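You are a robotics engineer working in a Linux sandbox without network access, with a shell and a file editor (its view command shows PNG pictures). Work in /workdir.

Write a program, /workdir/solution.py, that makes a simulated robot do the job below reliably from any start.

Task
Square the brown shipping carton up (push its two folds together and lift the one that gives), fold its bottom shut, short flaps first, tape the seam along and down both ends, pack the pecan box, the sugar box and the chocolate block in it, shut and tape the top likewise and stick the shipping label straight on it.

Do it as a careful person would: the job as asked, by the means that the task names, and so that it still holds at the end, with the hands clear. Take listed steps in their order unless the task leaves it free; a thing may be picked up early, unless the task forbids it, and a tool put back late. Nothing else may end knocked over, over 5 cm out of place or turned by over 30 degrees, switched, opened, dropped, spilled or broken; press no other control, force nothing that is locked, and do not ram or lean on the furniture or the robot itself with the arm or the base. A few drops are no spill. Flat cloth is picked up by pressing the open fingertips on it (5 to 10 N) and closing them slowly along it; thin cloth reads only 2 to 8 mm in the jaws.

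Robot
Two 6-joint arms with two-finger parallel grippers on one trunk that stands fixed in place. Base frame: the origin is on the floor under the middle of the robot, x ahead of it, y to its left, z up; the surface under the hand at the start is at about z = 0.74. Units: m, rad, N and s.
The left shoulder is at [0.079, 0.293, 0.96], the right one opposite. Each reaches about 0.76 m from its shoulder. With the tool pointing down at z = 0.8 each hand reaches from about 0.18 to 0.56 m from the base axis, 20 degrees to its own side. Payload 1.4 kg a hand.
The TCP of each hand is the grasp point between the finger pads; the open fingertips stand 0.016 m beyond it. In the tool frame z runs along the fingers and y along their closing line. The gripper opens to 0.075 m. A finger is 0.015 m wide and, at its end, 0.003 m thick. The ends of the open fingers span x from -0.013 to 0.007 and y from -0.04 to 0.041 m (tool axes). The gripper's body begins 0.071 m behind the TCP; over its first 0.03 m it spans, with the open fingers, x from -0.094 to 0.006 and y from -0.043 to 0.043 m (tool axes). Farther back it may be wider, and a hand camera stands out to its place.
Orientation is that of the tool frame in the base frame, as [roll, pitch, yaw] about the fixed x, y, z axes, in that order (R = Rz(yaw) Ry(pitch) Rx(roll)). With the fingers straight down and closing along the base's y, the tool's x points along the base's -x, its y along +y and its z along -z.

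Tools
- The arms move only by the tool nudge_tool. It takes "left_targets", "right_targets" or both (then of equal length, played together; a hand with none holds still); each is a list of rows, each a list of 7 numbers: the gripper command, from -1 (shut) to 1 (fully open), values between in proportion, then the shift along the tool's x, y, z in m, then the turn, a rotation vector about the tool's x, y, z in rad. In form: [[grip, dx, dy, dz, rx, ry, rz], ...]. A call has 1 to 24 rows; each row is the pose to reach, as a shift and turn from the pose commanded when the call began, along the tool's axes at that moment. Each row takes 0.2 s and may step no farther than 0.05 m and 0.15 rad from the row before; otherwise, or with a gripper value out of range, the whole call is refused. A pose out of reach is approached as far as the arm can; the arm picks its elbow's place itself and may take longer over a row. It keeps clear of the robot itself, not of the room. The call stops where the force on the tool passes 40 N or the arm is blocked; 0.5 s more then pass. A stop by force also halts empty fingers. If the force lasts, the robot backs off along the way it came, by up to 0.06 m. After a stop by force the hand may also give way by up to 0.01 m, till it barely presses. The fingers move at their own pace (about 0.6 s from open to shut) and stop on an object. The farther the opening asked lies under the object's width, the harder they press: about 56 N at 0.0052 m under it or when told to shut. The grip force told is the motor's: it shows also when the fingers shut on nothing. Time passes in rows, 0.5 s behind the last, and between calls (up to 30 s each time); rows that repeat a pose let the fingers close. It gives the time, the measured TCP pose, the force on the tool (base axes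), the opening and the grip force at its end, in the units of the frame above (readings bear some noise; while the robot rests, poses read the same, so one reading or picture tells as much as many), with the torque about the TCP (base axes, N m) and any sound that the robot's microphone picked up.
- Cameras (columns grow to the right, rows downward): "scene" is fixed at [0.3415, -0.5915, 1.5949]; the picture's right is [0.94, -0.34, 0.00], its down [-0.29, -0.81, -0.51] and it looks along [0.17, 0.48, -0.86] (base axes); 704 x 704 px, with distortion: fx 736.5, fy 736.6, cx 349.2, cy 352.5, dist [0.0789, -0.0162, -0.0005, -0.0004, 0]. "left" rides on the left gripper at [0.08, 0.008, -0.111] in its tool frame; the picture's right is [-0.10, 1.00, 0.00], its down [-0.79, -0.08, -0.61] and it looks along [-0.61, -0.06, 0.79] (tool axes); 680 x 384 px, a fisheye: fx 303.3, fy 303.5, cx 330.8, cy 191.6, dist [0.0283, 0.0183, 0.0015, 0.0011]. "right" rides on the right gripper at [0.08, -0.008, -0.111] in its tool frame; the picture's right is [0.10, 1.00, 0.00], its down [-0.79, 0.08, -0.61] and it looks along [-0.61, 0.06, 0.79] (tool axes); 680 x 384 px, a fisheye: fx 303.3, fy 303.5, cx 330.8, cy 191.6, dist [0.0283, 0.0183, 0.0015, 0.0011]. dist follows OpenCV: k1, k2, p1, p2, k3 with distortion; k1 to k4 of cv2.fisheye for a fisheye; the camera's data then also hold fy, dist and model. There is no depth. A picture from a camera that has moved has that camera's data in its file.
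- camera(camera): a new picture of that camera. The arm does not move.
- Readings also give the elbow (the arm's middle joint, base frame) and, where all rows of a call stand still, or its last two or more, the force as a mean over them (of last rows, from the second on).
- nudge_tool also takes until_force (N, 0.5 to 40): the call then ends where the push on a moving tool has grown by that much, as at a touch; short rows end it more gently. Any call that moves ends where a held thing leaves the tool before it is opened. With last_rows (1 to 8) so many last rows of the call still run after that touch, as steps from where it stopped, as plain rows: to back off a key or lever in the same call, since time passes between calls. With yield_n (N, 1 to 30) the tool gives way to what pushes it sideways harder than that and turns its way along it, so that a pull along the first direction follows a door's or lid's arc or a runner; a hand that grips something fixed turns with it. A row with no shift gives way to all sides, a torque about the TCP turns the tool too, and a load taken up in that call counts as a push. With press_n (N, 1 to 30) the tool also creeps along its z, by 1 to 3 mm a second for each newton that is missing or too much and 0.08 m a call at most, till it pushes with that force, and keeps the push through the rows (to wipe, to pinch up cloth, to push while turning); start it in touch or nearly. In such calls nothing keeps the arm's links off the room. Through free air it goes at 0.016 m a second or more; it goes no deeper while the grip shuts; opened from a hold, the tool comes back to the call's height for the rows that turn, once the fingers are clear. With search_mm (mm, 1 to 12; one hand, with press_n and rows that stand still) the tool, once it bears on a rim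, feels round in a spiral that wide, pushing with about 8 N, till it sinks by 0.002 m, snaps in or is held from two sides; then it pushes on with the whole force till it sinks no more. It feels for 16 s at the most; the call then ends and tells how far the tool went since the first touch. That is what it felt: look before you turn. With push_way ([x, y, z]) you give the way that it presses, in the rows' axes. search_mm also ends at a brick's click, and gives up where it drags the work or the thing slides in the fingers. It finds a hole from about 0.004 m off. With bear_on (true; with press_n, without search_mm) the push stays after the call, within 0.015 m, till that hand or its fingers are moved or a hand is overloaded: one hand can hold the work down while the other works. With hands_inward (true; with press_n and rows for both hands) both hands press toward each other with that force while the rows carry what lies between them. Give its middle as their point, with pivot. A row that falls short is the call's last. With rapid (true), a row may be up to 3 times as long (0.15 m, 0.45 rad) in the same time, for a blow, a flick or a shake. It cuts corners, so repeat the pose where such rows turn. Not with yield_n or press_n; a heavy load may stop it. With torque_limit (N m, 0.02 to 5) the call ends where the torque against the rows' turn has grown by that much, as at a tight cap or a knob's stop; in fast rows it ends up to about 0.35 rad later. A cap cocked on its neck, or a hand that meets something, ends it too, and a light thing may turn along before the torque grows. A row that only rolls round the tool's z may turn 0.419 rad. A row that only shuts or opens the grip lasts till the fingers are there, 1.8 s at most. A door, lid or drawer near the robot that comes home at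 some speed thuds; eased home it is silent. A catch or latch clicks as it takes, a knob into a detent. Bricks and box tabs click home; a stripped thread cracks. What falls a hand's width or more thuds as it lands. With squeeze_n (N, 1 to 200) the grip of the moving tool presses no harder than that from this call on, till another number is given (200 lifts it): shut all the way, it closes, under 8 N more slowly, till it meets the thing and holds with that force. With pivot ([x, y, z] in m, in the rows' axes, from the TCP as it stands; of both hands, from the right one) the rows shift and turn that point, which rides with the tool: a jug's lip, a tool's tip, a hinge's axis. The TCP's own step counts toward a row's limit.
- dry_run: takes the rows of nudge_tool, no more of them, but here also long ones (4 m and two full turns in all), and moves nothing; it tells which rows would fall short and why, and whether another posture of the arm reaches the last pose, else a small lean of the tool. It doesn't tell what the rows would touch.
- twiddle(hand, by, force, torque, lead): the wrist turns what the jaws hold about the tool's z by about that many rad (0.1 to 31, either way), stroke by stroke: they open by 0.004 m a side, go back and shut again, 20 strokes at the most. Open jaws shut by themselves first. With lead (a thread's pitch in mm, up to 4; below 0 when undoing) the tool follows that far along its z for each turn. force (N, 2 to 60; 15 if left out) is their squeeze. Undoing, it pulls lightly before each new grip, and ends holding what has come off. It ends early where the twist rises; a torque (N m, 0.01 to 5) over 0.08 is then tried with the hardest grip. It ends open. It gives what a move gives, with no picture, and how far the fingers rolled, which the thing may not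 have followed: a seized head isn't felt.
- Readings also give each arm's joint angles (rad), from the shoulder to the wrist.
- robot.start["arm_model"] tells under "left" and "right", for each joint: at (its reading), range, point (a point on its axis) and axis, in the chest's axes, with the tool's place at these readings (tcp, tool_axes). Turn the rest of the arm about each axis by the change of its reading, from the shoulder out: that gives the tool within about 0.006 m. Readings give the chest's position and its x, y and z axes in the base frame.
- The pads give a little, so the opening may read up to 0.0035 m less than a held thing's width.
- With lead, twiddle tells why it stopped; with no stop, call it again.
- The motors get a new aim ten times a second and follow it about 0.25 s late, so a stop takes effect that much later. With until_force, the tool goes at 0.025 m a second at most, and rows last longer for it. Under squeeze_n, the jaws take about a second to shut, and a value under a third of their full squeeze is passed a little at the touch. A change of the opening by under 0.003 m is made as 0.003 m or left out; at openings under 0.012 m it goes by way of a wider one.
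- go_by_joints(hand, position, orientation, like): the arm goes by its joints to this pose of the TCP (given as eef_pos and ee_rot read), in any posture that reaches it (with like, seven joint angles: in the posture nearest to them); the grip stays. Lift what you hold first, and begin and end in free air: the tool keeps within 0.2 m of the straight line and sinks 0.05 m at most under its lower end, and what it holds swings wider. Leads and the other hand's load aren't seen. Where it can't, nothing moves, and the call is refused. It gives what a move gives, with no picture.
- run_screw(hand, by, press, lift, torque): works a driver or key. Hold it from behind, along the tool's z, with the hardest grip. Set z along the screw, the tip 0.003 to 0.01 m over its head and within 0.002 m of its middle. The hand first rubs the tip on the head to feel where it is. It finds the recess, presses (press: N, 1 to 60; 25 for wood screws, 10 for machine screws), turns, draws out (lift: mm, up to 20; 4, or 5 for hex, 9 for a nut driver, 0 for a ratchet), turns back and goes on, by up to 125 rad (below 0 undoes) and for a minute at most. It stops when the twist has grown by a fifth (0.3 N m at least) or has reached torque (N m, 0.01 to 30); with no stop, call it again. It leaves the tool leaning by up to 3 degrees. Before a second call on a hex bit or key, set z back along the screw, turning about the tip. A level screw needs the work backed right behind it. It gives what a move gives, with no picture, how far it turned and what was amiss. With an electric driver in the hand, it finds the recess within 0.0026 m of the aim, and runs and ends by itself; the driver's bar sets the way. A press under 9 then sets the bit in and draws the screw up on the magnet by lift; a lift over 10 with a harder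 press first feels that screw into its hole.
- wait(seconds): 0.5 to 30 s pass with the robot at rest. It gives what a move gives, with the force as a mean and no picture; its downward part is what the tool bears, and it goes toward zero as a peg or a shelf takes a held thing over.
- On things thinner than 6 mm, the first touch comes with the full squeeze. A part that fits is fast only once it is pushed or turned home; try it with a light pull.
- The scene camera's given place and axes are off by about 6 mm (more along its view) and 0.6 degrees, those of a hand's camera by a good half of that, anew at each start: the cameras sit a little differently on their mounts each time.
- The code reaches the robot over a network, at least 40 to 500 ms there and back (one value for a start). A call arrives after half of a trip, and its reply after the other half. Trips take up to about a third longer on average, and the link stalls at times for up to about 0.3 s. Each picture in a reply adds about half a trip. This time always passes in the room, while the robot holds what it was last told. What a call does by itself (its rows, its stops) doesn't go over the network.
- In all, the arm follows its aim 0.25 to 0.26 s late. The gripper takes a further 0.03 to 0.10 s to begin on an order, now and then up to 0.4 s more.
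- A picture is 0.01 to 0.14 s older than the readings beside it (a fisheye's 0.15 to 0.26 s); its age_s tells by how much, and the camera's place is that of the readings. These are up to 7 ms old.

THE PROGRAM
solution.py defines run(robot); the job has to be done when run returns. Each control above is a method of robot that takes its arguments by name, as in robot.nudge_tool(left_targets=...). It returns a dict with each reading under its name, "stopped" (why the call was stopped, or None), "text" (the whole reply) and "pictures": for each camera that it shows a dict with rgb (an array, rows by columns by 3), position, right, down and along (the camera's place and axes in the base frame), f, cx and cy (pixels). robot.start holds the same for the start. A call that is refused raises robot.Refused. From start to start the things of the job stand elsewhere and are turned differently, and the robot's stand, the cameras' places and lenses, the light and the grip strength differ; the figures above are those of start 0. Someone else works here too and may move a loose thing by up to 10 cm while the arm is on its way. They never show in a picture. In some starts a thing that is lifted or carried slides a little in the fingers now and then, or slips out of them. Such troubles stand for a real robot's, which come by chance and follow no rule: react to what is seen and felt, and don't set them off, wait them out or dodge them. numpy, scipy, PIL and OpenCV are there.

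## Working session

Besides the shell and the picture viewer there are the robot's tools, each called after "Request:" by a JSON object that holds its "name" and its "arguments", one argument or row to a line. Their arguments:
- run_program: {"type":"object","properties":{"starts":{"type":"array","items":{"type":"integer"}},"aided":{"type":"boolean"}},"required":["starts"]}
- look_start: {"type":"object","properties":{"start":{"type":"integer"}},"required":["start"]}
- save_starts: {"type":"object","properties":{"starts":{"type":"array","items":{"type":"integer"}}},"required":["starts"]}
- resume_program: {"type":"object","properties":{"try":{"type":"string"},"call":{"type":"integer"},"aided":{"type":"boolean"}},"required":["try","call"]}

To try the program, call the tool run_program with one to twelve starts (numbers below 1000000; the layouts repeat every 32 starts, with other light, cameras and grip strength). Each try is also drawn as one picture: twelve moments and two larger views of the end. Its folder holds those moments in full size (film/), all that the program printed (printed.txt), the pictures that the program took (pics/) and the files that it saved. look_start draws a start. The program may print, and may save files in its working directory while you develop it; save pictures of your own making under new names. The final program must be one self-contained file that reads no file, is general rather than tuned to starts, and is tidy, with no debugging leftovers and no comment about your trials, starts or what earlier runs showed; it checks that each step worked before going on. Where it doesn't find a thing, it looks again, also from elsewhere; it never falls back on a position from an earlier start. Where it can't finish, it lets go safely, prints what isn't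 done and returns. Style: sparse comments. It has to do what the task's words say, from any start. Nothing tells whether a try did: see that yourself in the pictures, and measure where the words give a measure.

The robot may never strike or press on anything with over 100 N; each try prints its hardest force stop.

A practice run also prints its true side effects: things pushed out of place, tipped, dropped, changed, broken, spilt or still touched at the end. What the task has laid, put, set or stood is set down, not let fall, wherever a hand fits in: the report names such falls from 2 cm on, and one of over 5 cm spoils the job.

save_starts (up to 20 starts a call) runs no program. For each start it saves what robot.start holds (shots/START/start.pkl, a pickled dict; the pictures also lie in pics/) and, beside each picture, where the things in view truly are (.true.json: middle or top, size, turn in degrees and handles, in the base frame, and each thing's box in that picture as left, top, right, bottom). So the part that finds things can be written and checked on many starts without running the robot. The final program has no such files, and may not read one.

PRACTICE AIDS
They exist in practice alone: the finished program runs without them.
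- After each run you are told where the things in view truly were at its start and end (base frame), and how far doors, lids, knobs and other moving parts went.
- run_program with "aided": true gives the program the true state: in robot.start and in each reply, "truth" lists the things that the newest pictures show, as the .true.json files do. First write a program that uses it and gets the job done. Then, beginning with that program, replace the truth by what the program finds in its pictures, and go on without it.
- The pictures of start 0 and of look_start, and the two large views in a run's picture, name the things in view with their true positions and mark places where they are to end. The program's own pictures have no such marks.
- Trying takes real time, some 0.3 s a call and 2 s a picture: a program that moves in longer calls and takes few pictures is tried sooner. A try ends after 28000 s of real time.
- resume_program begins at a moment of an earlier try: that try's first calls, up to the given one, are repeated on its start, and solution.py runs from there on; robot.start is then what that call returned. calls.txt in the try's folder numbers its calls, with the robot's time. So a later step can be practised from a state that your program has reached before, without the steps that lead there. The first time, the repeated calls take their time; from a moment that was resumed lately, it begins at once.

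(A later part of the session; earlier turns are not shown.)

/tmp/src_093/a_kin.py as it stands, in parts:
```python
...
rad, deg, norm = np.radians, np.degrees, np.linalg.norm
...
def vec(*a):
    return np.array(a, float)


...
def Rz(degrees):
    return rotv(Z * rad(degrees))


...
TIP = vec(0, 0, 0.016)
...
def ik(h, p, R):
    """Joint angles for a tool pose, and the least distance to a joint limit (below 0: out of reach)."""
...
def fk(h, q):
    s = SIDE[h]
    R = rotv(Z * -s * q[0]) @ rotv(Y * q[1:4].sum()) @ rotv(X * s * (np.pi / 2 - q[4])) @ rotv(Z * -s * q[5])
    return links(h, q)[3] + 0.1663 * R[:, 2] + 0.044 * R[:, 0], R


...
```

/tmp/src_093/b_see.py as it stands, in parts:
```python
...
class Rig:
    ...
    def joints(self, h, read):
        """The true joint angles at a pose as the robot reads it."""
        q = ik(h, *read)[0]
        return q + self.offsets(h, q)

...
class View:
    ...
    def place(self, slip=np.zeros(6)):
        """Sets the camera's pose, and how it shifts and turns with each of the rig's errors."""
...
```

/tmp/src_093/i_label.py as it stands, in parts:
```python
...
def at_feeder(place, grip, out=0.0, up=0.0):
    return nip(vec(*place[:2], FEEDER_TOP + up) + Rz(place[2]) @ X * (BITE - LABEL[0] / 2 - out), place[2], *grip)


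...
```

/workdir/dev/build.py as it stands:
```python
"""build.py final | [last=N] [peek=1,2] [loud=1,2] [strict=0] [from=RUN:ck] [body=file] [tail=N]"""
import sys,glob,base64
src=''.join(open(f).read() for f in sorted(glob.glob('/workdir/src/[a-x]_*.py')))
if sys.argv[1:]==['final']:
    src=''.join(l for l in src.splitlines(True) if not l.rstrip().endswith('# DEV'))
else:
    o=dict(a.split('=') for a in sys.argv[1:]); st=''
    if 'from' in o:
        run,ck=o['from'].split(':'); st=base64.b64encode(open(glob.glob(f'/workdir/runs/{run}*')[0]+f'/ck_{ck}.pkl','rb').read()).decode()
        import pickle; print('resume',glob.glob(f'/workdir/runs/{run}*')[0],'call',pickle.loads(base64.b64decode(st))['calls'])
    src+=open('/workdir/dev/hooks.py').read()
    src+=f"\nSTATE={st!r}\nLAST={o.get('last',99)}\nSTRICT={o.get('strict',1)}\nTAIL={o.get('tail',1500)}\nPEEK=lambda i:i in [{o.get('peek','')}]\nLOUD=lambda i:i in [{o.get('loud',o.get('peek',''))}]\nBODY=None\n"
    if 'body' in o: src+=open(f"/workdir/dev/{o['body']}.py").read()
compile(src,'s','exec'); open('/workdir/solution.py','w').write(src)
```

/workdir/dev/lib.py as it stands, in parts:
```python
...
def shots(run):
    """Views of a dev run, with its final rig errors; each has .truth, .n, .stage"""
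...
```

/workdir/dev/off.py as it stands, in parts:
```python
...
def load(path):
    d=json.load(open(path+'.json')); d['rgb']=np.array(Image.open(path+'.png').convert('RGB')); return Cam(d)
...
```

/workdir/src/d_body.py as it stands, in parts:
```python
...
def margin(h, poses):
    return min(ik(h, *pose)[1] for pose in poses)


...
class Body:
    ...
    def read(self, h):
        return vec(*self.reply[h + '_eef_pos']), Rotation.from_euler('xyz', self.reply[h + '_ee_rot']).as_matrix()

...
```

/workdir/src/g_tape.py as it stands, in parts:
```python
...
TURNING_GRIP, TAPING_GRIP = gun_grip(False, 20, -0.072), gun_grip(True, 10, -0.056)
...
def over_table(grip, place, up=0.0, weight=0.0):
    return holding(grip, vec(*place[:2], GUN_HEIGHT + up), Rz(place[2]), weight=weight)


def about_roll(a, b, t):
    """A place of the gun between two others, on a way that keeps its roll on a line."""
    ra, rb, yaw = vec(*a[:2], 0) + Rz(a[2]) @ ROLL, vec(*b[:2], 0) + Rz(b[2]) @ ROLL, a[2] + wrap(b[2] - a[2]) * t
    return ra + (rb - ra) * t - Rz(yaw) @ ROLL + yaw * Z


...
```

View /tmp/a.png

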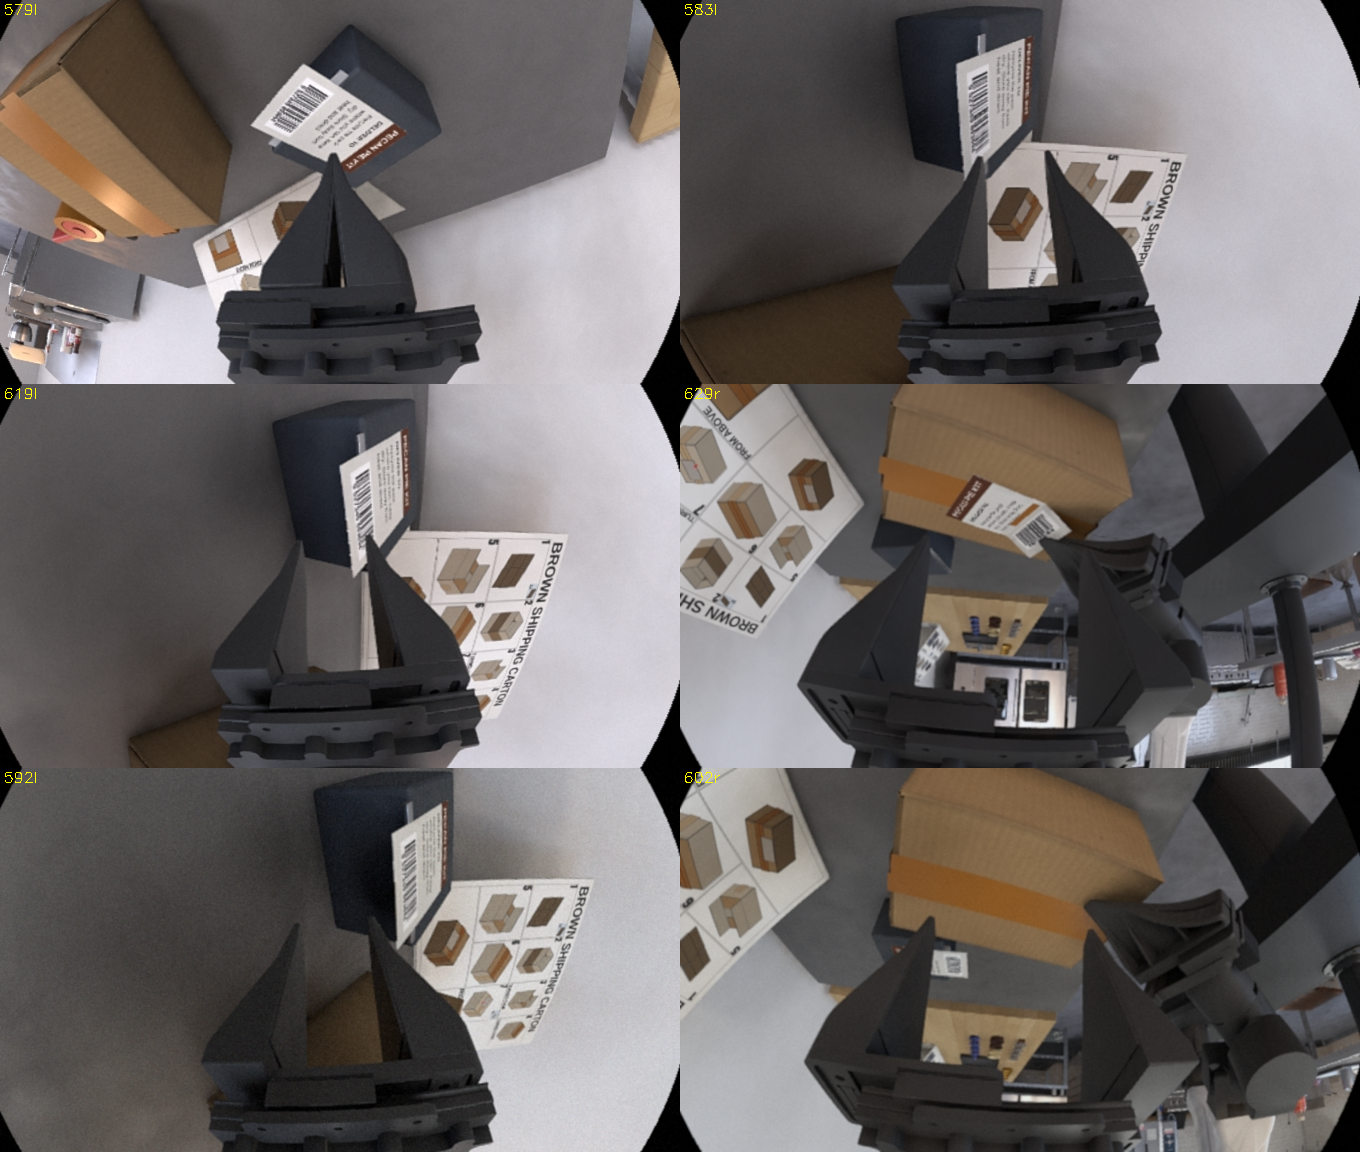

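```bash
cd /workdir; sed -n 30,60p dev/lib.py; sed -n '/^class Rig/,/^class View/p' src/b_see.py; python3 - <<'E'
exec(open('/workdir/dev/lib.py').read())
import re
for run in sorted(glob.glob('/workdir/runs/093_*')):
    r=run.split('/')[-1]; S,rig=shots(r); L=open(run+'/printed.txt').read()
    for m in re.finditer(r'#(\d+) saw label \((\d+) (\d+) (-?\d+)\).*\n#\d+ nip \((\d+), (-?\d+), (-?\d+)\).*\n#(\d+) saw label \((\d+) (\d+)',L):
        g=[int(x) for x in m.groups()]; place=vec(g[1]/1e3,g[2]/1e3,g[3]); s=min((s for s in S if s.name=='left'),key=lambda s:abs(s.n-g[7]))
        p,R=fk('left',rig.joints('left',s.read['left'])); w=at_feeder(place,g[4:7],0.04,0.006)
        q=ik('left',p,R)[0]; qw=ik('left',*w)[0]
        print(r,g[4:7],'tip err',(Rz(-place[2])@(p+R@TIP-w[0]-w[1]@TIP)*1e3).round(),'dq',deg(q-qw).round(1),'q',deg(qw).round(),'seen',g[8]-g[1],g[9]-g[2])
E
```

```text
        for t in json.load(open(f'/workdir/shots/{s}/pics/000_{c}.true.json'))['things']: T[t['name'].replace('brown shipping carton','c')]=t
    return T
def places(T):
    out={}
    for n,t in T.items():
        if n in GOODS: out[n]=vec(*t['centre'][:2],t['yaw'])
        if n=='red tape gun': out['tape gun']=vec(*t['centre'][:2],t['yaw'])
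        if n=='shipping label': out['label']=vec(*t['centre'][:2],wrap(t['yaw']+90))
        if n=='c back wall': out['flat carton']=flat_true(T)
    return out
def shots(run):
    """Views of a dev run, with its final rig errors; each has .truth, .n, .stage"""
    d=glob.glob(f'/workdir/runs/{run}*')[0]; S,err=pickle.load(open(d+'/shots.pkl','rb')); rig=Rig(); rig.error=err.copy(); out=[]
    files=[f for f in sorted(glob.glob(d+'/pics/*.png')) if not f.split('/')[-1].startswith('000')]
    files=sorted(files,key=lambda f:int(f.split("/")[-1].split("_")[0]))[-len(S):]; assert all(m["name"] in f for m,f in zip(S,files))
    class Lazy:
        def __init__(s,m,f): s.m,s.f=m,f; s.__dict__.update(n=m['n'],name=m['name'],stage=m['stage'],truth=m['truth'])
        def __call__(s):
            m=s.m; rig.grey[m['name']]=m['grey']; R=m['told'][1]
            pic=dict(rgb=np.array(Image.open(s.f).convert('RGB')),position=m['told'][0],right=R[:,0],down=R[:,1],along=R[:,2],f=m['f'][0],fy=m['f'][1],cx=m['c'][0],cy=m['c'][1],dist=m['k'],model='fisheye' if m['fisheye'] else '')
            v=View(m['name'],pic,m['read'],m['hands'],rig); v.truth,v.n,v.stage=m['truth'],m['n'],m['stage']; return v
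    return [Lazy(m,f) for m,f in zip(S,files)],rig
class Rig:
    """What the readings are off by: each arm's joint zeros, sag and camera mount, and the scene camera's place."""
    PART = {'left': slice(0, 18), 'right': slice(18, 36), 'scene': slice(36, 42)}
    DOUBT = np.r_[np.tile(np.r_[JOINT_DOUBT, SAG_DOUBT, MOUNT_DOUBT], 2), SCENE_DOUBT]

    def __init__(self):
        self.error = np.zeros(len(self.DOUBT))
        self.grey = {name: vec(100, 100, 100) for name in self.PART}

    def offsets(self, h, q):
        error = self.error[self.PART[h]]
        return error[:6] + error[6:12] * own_weight(h, q)

    def joints(self, h, read):
        """The true joint angles at a pose as the robot reads it."""
        q = ik(h, *read)[0]
        return q + self.offsets(h, q)

    def reading(self, h, pose):
        """What the robot reads at a true pose."""
        q = ik(h, *pose)[0]
        return fk(h, q - self.offsets(h, q - self.offsets(h, q)))


class View:Traceback (most recent call last):
  File "<stdin>", line 7, in <module>
AttributeError: 'Lazy' object has no attribute 'read'
```

```bash
cd /workdir; python3 - <<'E'
exec(open('/workdir/dev/lib.py').read())
import re
for run in sorted(glob.glob('/workdir/runs/093_*')):
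    r=run.split('/')[-1]; L=open(run+'/printed.txt').read()
    if 'nip' not in L: continue
    S,rig=shots(r+'/')
    for m in re.finditer(r'#(\d+) saw label \((\d+) (\d+) (-?\d+)\).*\n#\d+ nip \((\d+), (-?\d+), (-?\d+)\).*\n#(\d+) saw label \((\d+) (\d+)',L):
        g=[int(x) for x in m.groups()]; place=vec(g[1]/1e3,g[2]/1e3,g[3]); s=min((s for s in S if s.name=='left'),key=lambda s:abs(s.n-g[7]))
        p,R=fk('left',rig.joints('left',s.m['read']['left'])); w=at_feeder(place,g[4:7],0.04,0.006)
        q=ik('left',p,R)[0]; qw=ik('left',*w)[0]
        print(r,g[4:7],'tip err',(Rz(-place[2])@(p+R@TIP-w[0]-w[1]@TIP)*1e3).round(),'dq',deg(q-qw).round(1),'q',deg(qw).round(),'seen',g[8]-g[1],g[9]-g[2])
E
grep -a "label (" runs/093_start{0,2,3}/printed.txt | cut -c6-120
```

```text
093_start0/printed.txt:#39 saw label (601 231 33) e(8 -10 0) 0.95 3.8
093_start0/printed.txt:#573 saw label (603 235 33) e(10 -6 0) 0.99 0.6
093_start0/printed.txt:#575 saw label (604 232 32) e(11 -9 -1) 0.78 0.4
093_start0/printed.txt:#579 saw label (598 227 33) e(5 -14 0) 0.82 0.5
093_start0/printed.txt:#589 label (11 3) -0.3 0.69 0.4 true (12 -1 11) y0.3 t0 [0.854, 0.874]
093_start0/printed.txt:#592 label (5 3) -0.6 0.68 0.4 true (8 0 11) y-0.5 t0 [0.854, 0.874]
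093_start0/printed.txt:#595 label (4 1) -0.4 0.70 0.4 true (5 -2 11) y-0.0 t0 [0.855, 0.874]
093_start0/printed.txt:#616 label (4 0) 0.3 1.00 0.5 true (5 0 2) y-0.0 t0 [0.855, 0.855]
093_start2/printed.txt:#39 saw label (466 347 4) e(-12 0 1) 0.87 3.1
093_start2/printed.txt:#638 saw label (468 349 4) e(-10 2 1) 1.00 0.9
093_start2/printed.txt:#640 saw label (470 347 3) e(-8 0 0) 0.94 0.3
093_start2/printed.txt:#644 saw label (468 345 3) e(-10 -2 0) 0.89 0.9
093_start2/printed.txt:#654 label (-2 -5) -1.5 0.68 0.7 true (0 -8 13) y-1.1 t0 [0.855, 0.877]
093_start2/printed.txt:#657 label (-2 -1) -0.7 0.67 0.7 true (1 -4 13) y-0.1 t0 [0.855, 0.877]
093_start2/printed.txt:#678 label (-2 0) -0.1 1.00 1.0 true (0 -1 2) y-0.1 t0 [0.855, 0.855]
093_start3/printed.txt:#39 saw label (605 276 22) e(-1 2 0) 0.97 3.8
093_start3/printed.txt:#524 saw label (605 279 22) e(-1 5 0) 0.98 0.7
093_start3/printed.txt:#526 saw label (605 277 22) e(-1 3 0) 0.94 0.3
093_start3/printed.txt:#531 saw label (599 272 22) e(-7 -2 0) 0.96 0.6
093_start3/printed.txt:#541 label (-3 -1) -1.0 0.65 0.6 true (-2 -3 11) y-1.2 t0 [0.855, 0.873]
093_start3/printed.txt:#562 label (-3 -1) -0.9 1.00 0.7 true (-2 -1 2) y-1.2 t0 [0.855, 0.855]Traceback (most recent call last):
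  File "<stdin>", line 6, in <module>
  File "<string>", line 42, in shots
NotADirectoryError: [Errno 20] Not a directory: '/workdir/runs/093_start0/ck_10held.pkl/shots.pkl'
```

```bash
cd /workdir; sed -i "s#d=glob.glob(f'/workdir/runs/{run}\*')\[0\]#d=sorted(glob.glob(f'/workdir/runs/{run}*'))[0]#" dev/lib.py; sed -i "s#glob.glob(f'/workdir/runs/{run}\*')\[0\]#sorted(glob.glob(f'/workdir/runs/{run}*'))[0]#g" dev/build.py; python3 - <<'E'
exec(open('/workdir/dev/lib.py').read())
import re
for run in sorted(glob.glob('/workdir/runs/093_*')):
    r=run.split('/')[-1]; L=open(run+'/printed.txt').read()
    if 'nip' not in L: continue
    S,rig=shots(r)
    for m in re.finditer(r'#(\d+) saw label \((\d+) (\d+) (-?\d+)\).*\n#\d+ nip \((\d+), (-?\d+), (-?\d+)\).*\n#(\d+) saw label \((\d+) (\d+)',L):
        g=[int(x) for x in m.groups()]; place=vec(g[1]/1e3,g[2]/1e3,g[3]); s=min((s for s in S if s.name=='left'),key=lambda s:abs(s.n-g[7]))
        p,R=fk('left',rig.joints('left',s.m['read']['left'])); w=at_feeder(place,g[4:7],0.04,0.006)
        q=ik('left',p,R)[0]; qw=ik('left',*w)[0]
        print(r,g[4:7],'tip err',(Rz(-place[2])@(p+R@TIP-w[0]-w[1]@TIP)*1e3).round(),'dq',deg(q-qw).round(1),'q',deg(qw).round(),'seen',g[8]-g[1],g[9]-g[2])
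E
```

```text
093_start0 [30, 0, 1] tip err [ 2.  8. -3.] dq [-0.6  0.6 -0.5  1.7  0.9  0.7] q [ 33.  45. 103.  -4. 142. -43.] seen -6 -5
093_start1 [30, 0, 1] tip err [-20.   2. -21.] dq [ 0.5  0.5  2.3  2.2 -1.5 -0.9] q [ 27.  29. 146. -52. 113. -76.] seen -3 -1
093_start1 [30, 0, 1] tip err [-0.  0.  1.] dq [-0.1 -0.1  0.4 -0.7 -0.3 -0.1] q [ 27.  29. 146. -52. 113. -76.] seen -5 0
093_start2 [38, 0, -1] tip err [-1. -1. -1.] dq [ 0.5  0.1  0.5 -0.5  0.8  1. ] q [-24.   9. 166. -46.  74.  77.] seen -2 -2
093_start22 [30, 0, 1] tip err [11. -8. 28.] dq [-0.2 -1.9 -0.7 -4.1  2.1  1.1] q [ 42.  38. 119. -21. 136. -53.] seen -10 -3
093_start22 [30, 0, 1] tip err [ 1. 10.  1.] dq [-0.8 -0.8  0.6  1.3  0.2 -0.5] q [ 42.  38. 119. -21. 136. -53.] seen -9 0
093_start22 [30, 0, 1] tip err [-2.  6. -0.] dq [-0.3 -0.8 -0.   3.  -0.4 -0.3] q [ 42.  38. 119. -21. 136. -53.] seen -4 1
093_start3 [30, 0, -1] tip err [-1. -4.  1.] dq [ 0.7  0.1 -0.2 -0.   0.4  0.4] q [ 13.  31. 140. -45. 120. 110.] seen -6 -5
093_start9 [30, 0, -1] tip err [-1.  0.  0.] dq [ 0.  -0.7 -0.1  1.2  0.  -0.4] q [ 11.  25. 161. -66. 100.  96.] seen -7 2
```

```bash
cd /workdir; sed -n '578,588p' runs/093_start22/calls.txt | tr '\n' ';'; echo; sed -n '587,596p' runs/093_start1/calls.txt | tr '\n' ';'; echo; cat dev/jumps.py; grep -n "go_by_joints" -A3 dev/fake.py dev/sim.py | head -20; cat src/h_pack.py
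```

```text
578 952.4 s nudge_tool;579 952.6 s camera;580 953.8 s nudge_tool;581 957.5 s nudge_tool;582 958.8 s nudge_tool;583 958.9 s camera;584 959.1 s camera;585 960.5 s nudge_tool;586 961.4 s nudge_tool;587 962.4 s nudge_tool;588 963.2 s nudge_tool;
587 1041.8 s nudge_tool;588 1042.1 s camera;589 1043.5 s nudge_tool;590 1047.7 s nudge_tool;591 1048.9 s nudge_tool;592 1049.2 s camera;593 1049.6 s camera;594 1051.2 s nudge_tool;595 1052.2 s nudge_tool;596 1053.4 s nudge_tool;
"""jumps.py runs...: changes of the true places between pictures"""
import sys,glob,pickle,numpy as np
sys.path.insert(0,'/workdir')
for pat in sys.argv[1:]:
  for d in sorted(glob.glob(f'/workdir/runs/{pat}*')):
    try: S,_=pickle.load(open(d+'/shots.pkl','rb'))
    except Exception as e: continue
    last={}; out=[]
    for s in S:
        for n,t in s['truth'].items():
            if n not in('red tape gun','pecan box','sugar box','chocolate block','label feeder'): continue
            c=np.array(t['centre']); rest=c[2]<0.79
            if not rest: continue
            if n in last and (np.linalg.norm(c-last[n][0])>0.02 or abs(t['tilt']-last[n][2])>20):
                out.append('%s[%d]#%d-%d(%d,%d,y%d,t%d)'%(n.replace('red tape ','')[:3],s['stage'],last[n][3],s['n'],*((c-last[n][0])[:2]*1e3),(t['yaw']-last[n][1]+180)%360-180,t['tilt']))
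            last[n]=(c,t['yaw'],t['tilt'],s['n'])
    print(d.split('/')[-1],' '.join(out))
dev/fake.py:24:    def go_by_joints(s,hand,position,orientation): s.p[hand]=(vec(*position),rpy(orientation)); return s.read()
dev/fake.py-25-    def camera(s,camera): return {'pictures':{camera:None}}
dev/fake.py-26-if len(sys.argv)>1:
dev/fake.py-27-    a=list(map(float,sys.argv[1:])); A=Rz(a[3])@X; H=Z*a[4]
# ---------------------------------------------------------------- packing

class Stowage(NamedTuple):
    """Which hand packs a thing, where in the carton, and how it holds and leans it."""
    hand: str
    v: float
    u: float
    along: float
    tilt: float
    lean: float


STOWAGE = {'pecan box': Stowage('left', 0.05, 0.012, -0.03, 12, 14),
           'sugar box': Stowage('right', -0.025, 0.052, 0.018, 20, 0),
           'chocolate block': Stowage('left', -0.025, -0.054, 0.02, 20, 0)}


def goods_grip(name):
    """The tool's pose in the frame of the thing, whose x points to the camera's side."""
    s = STOWAGE[name]
    return vec(s.along, 0, GOODS[name][2] / 2 - 0.004), frame(vec(-sin(s.tilt), 0, -cos(s.tilt)), X)


def goods_grasp(name, place, up=0.0):
    (p, R), G = goods_grip(name), Rz(place[2])
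    return vec(*place[:2], TABLE + GOODS[name][2] / 2 + up) + G @ p, G @ R


def stow(k, name, up, weight=0.0):
    """The command that holds a thing this high over its place in the carton."""
    s, size, (p, R) = STOWAGE[name], GOODS[name], goods_grip(name)
    extra = ramp(up, 0.08, 0.19) * (22 - s.tilt)
    lean = s.lean or 8 * ramp(up, 0.12, 0.2)
    G = k.R @ Ry(-lean) @ Rz(90 * SIDE[s.hand]) @ Ry(extra)
    c = k.at(s.v * (1 - 0.5 * ramp(up, *((0.02, 0.1) if s.lean else (0.055, 0.11)))), s.u - SIDE[s.hand] * 0.001 * extra, 0)
    c[2] = TABLE + 2 * CARD + size[2] / 2 + size[1] / 2 * sin(lean) + up
    return loaded(s.hand, c + G @ p, G @ R, (c, weight * Z))


class Packer(Taper):
    """Puts the goods into the carton."""

    def grasp_for(self, name, place):
        """How much room the better of the two grips on a thing has, and the thing's place for that grip."""
        h, size = STOWAGE[name].hand, GOODS[name]
        rim = lattice(stood([box([0, 0, FEEDER_TOP], size * (1, 1, 0))], place), 0.02)
        overhead = distance(self.world['label'], rim).min() - 0.008
        return max(((min(overhead, self.ease(h, [back(goods_grasp(name, p), d) for d in (0, 0.03, 0.06)] + [goods_grasp(name, p, 0.07)],
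                                             (name, 'table'), size[1] + 0.016) - 0.005), p)
                    for p in (place, place + 180 * Z)), key=lambda option: option[0])

    def in_carton(self, place, rim=0.0):
        k = self.carton
        return (np.abs((vec(*place[:2], 0) - k.c) @ k.R)[:2] < vec(WIDTH, LENGTH) / 2 + rim).all()

    def pick(self, name, attempt):
        """Takes a thing up from the table, or else draws it to where it can be taken; tells whether it is held."""
        h, size = STOWAGE[name].hand, GOODS[name]
        room, self.places[name] = self.grasp_for(name, self.places[name])
        self.say('fetch', name, room, self.places[name])  # DEV
        if room < -0.002 * attempt:
            self.drag(h, name, size[2] * Z, 7, (-35, -15, 0, 15, 35, 145, 165, 180, 195, 215),
                      lambda place: min(place[0] - min(0.36, self.nearest), self.grasp_for(name, place)[0]))
        elif self.close_in(h, name, partial(goods_grasp, name), size[1] + 0.018, size[1], 40):
            del self.world[name]
            self.load[h] = carried(goods_grip(name), balls(X * (0.02 - size[0] / 2), X * (size[0] / 2 - 0.02), 4, 0.034))
            self.go(h, goods_grasp(name, self.places[name], 0.07))
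        return len(self.load[h]) > 0

    def lower(self, name):
        """Sets a held thing down in the carton: on the floor, or else on what is in its way."""
        h, k = STOWAGE[name].hand, self.carton
        self.go(h, *(stow(k, name, up, 2) for up in between(0.19, 0.065, 6)), step=0.02)
        short = 0.7 * np.clip(stow(k, name, 0.065)[0] - self.pose(h)[0], -0.008, 0.008) * (1, 1, 0)
        for aside in (0, -0.007, -0.012):
            high, low, down = ((p + short + aside * k.v, R) for p, R in (stow(k, name, 0.06, 2), stow(k, name, 0.025, 2), stow(k, name, -0.006)))
            self.go(h, high, low, step=0.012)
            self.say('low', short, self.pose(h)[0] - stow(k, name, 0.025)[0])  # DEV
            if self.pose(h)[0][2] < stow(k, name, 0.034)[0][2]:
                self.go(h, down, step=0.008)
                break
        self.peek('down', h)  # DEV
        self.go(h, self.pose(h))
        self.jaws(h, GOODS[name][1] + 0.008)
        self.load[h] = EMPTY

    def rise(self, name):
        """Takes the hand out of the carton."""
        h, k = STOWAGE[name].hand, self.carton
        p, R = self.pose(h)
        ups = [up for up in (0.1, 0.15, 0.19) if stow(k, name, up)[0][2] > p[2] + 0.03]
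        self.go(h, (p + 0.03 * k.R @ Ry(-STOWAGE[name].lean) @ Z, R), *(stow(k, name, up) for up in ups), step=0.02)
        self.peek('out', h)  # DEV

    def put_back(self, name):
        h, place = STOWAGE[name].hand, self.places[name]
        self.travel(h, goods_grasp(name, place, 0.07))
        self.go(h, goods_grasp(name, place, -0.002))
        self.load[h] = EMPTY
        self.note(name, place)
        self.withdraw(h, 0.06, GOODS[name][1] + 0.018)

    def pack(self, name):
        h, lost = STOWAGE[name].hand, None
        for attempt in range(9):
            self.swivel(self.carton_spot(TUCK_PLACE))
            try:
                if self.in_carton(self.find(name, [h])):
                    break
            except Trouble:
                if lost is None or not self.in_carton(lost, 0.04):
                    raise
                break
            try:
                if self.pick(name, attempt):
                    self.approach((h, stow(self.carton, name, 0.21, 2)))
                    self.lower(name)
                    self.rise(name)
                    break
            except Trouble as trouble:
                print(trouble)
                self.failed('pack', trouble)  # DEV
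                lost = self.pose(h)[0]
                if self.in_carton(lost):
                    self.rise(name)
                with suppress(Slipped):
                    if len(self.load[h]):
                        self.put_back(name)
                self.jaws(h, 0.06)
                self.see_carton(self.carton)
        else:
            raise Trouble(f'the {name} cannot be picked up')
        self.world.pop(name, None)
        self.see_carton(self.carton)
```

```bash
cd /workdir; python3 - <<'E'
exec(open('/workdir/dev/lib.py').read())
for r in ('093_start2','093_start22'):
    d=pickle.load(open(f'runs/{r}/ck_12.pkl','rb')); print(d['home'],d['rest'],d['places']['tape gun'])
    now=vec(0.62,-0.307,74) if r.endswith('t2') else vec(0.483,-0.429,75)
    for t in np.linspace(0,1,9):
        p=about_roll(now,d['home'],t)
        print(p, *['%s %.2f %.2f'%(n,margin('right',[over_table(g,p,0)]),margin('right',[over_table(g,p,0.06)])) for n,g in (('turn',TURNING_GRIP),('tape',TAPING_GRIP))], deg(ik('right',*over_table(TURNING_GRIP,p,0))[0]).round())
E
python3 - <<'E'
exec(open('/workdir/dev/lib.py').read())
L=pickle.load(open('dev/layouts.pkl','rb'))
print(type(L)); 
for k,v in (L.items() if isinstance(L,dict) else enumerate(L)): print(k,v['tape gun'],end='; ')
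E
```

```text
[ 0.5516 -0.2666 12.2083] [ 0.5568 -0.3097 74.0671] [ 0.5568 -0.3097 74.0671]
[ 0.62  -0.307 74.   ] turn -0.02 -0.01 tape -0.01 -0.01 [-10.  84.  14.  80.  70. -83.]
[ 0.6107 -0.3038 66.276 ] turn -0.00 -0.01 tape 0.05 -0.01 [-10.  80.  21.  74.  71. -75.]
[ 0.6015 -0.3    58.5521] turn 0.25 0.14 tape 0.17 0.17 [ -9.  66.  50.  56.  72. -67.]
[ 0.5924 -0.2956 50.8281] turn 0.49 0.38 tape 0.02 0.02 [ -9.  58.  65.  46.  73. -58.]
[ 0.5835 -0.2907 43.1041] turn 0.73 0.62 tape -0.13 -0.13 [ -8.  53.  76.  38.  75. -49.]
[ 0.575  -0.2853 35.3802] turn 0.95 0.80 tape -0.30 -0.30 [ -6.  48.  85.  32.  77. -40.]
[ 0.5667 -0.2794 27.6562] turn 1.08 0.89 tape -0.47 -0.47 [ -5.  44.  92.  26.  79. -31.]
[ 0.5589 -0.2732 19.9323] turn 1.15 0.96 tape -0.66 -0.66 [ -3.  41.  98.  22.  82. -21.]
[ 0.5516 -0.2666 12.2083] turn 1.21 1.01 tape -0.85 -0.85 [ -0.  39. 103.  19.  86. -12.]
[  0.5803  -0.4875 -10.942 ] [ 0.4835 -0.4209 75.373 ] [ 0.4835 -0.4209 75.373 ]
[ 0.483 -0.429 75.   ] turn 0.25 0.25 tape 0.48 0.35 [ -28.   57.   68.   60.   71. -103.]
[ 0.4933 -0.4395 64.2572] turn 0.43 0.40 tape 0.59 0.42 [-29.  55.  71.  55.  70. -93.]
[ 0.5037 -0.4489 53.5145] turn 0.62 0.49 tape 0.45 0.45 [-30.  53.  74.  50.  70. -83.]
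[ 0.5146 -0.4572 42.7717] turn 0.76 0.58 tape 0.26 0.26 [-30.  52.  78.  44.  71. -71.]
[ 0.526  -0.4646 32.029 ] turn 0.84 0.67 tape 0.06 0.06 [-29.  50.  81.  39.  73. -60.]
[ 0.5382 -0.4712 21.2862] turn 0.90 0.75 tape -0.15 -0.15 [-29.  49.  83.  35.  75. -48.]
[ 0.5512 -0.477  10.5435] turn 0.93 0.81 tape -0.37 -0.37 [-27.  49.  84.  31.  78. -36.]
[ 0.5652 -0.4824 -0.1993] turn 0.92 0.81 tape -0.61 -0.61 [-25.  49.  84.  29.  82. -24.]
[  0.5803  -0.4875 -10.942 ] turn 0.86 0.75 tape -0.85 -0.85 [-24.  50.  82.  29.  86. -12.]
<class 'dict'>
0 [ 0.5386 -0.4033  1.0261]; 1 [ 0.5396 -0.4173 10.6781]; 2 [ 0.555 -0.271 12.   ]; 3 [ 0.5936 -0.384   5.5341]; 4 [ 0.489 -0.366 10.   ]; 5 [ 0.4779 -0.3726  1.3767]; 6 [ 0.5922 -0.2753  8.963 ]; 7 [ 0.5598 -0.3636 10.0623]; 8 [ 0.5945 -0.2739  5.5106]; 9 [ 0.489 -0.416 10.   ]; 10 [ 0.6381 -0.3769  8.1299]; 11 [ 0.6532 -0.3385 11.8953]; 12 [ 0.615 -0.309  7.   ]; 13 [  0.6064  -0.4041 -12.7929]; 14 [ 0.498 -0.215 15.   ]; 15 [ 0.59 -0.38  0.  ]; 16 [ 0.5857 -0.3144 10.5255]; 17 [ 0.574 -0.389  0.   ]; 18 [ 0.552 -0.304 14.   ]; 19 [ 0.5535 -0.4437  1.3487]; 20 [ 0.522 -0.305 -4.   ]; 21 [  0.55  -0.39 -10.  ]; 22 [ 0.57 -0.42  5.  ]; 23 [ 0.5424 -0.382  30.8543]; 24 [ 0.5597 -0.3425  4.838 ]; 25 [ 0.588  -0.4082  1.3138]; 26 [ 0.5154 -0.3891 13.2348]; 27 [ 0.4916 -0.3145  9.9796]; 28 [ 0.53 -0.35  5.  ]; 29 [ 0.5461 -0.4056 11.0866]; 30 [ 0.5404 -0.3484 13.6621]; 31 [ 0.5591 -0.3931 20.3383]; 
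```

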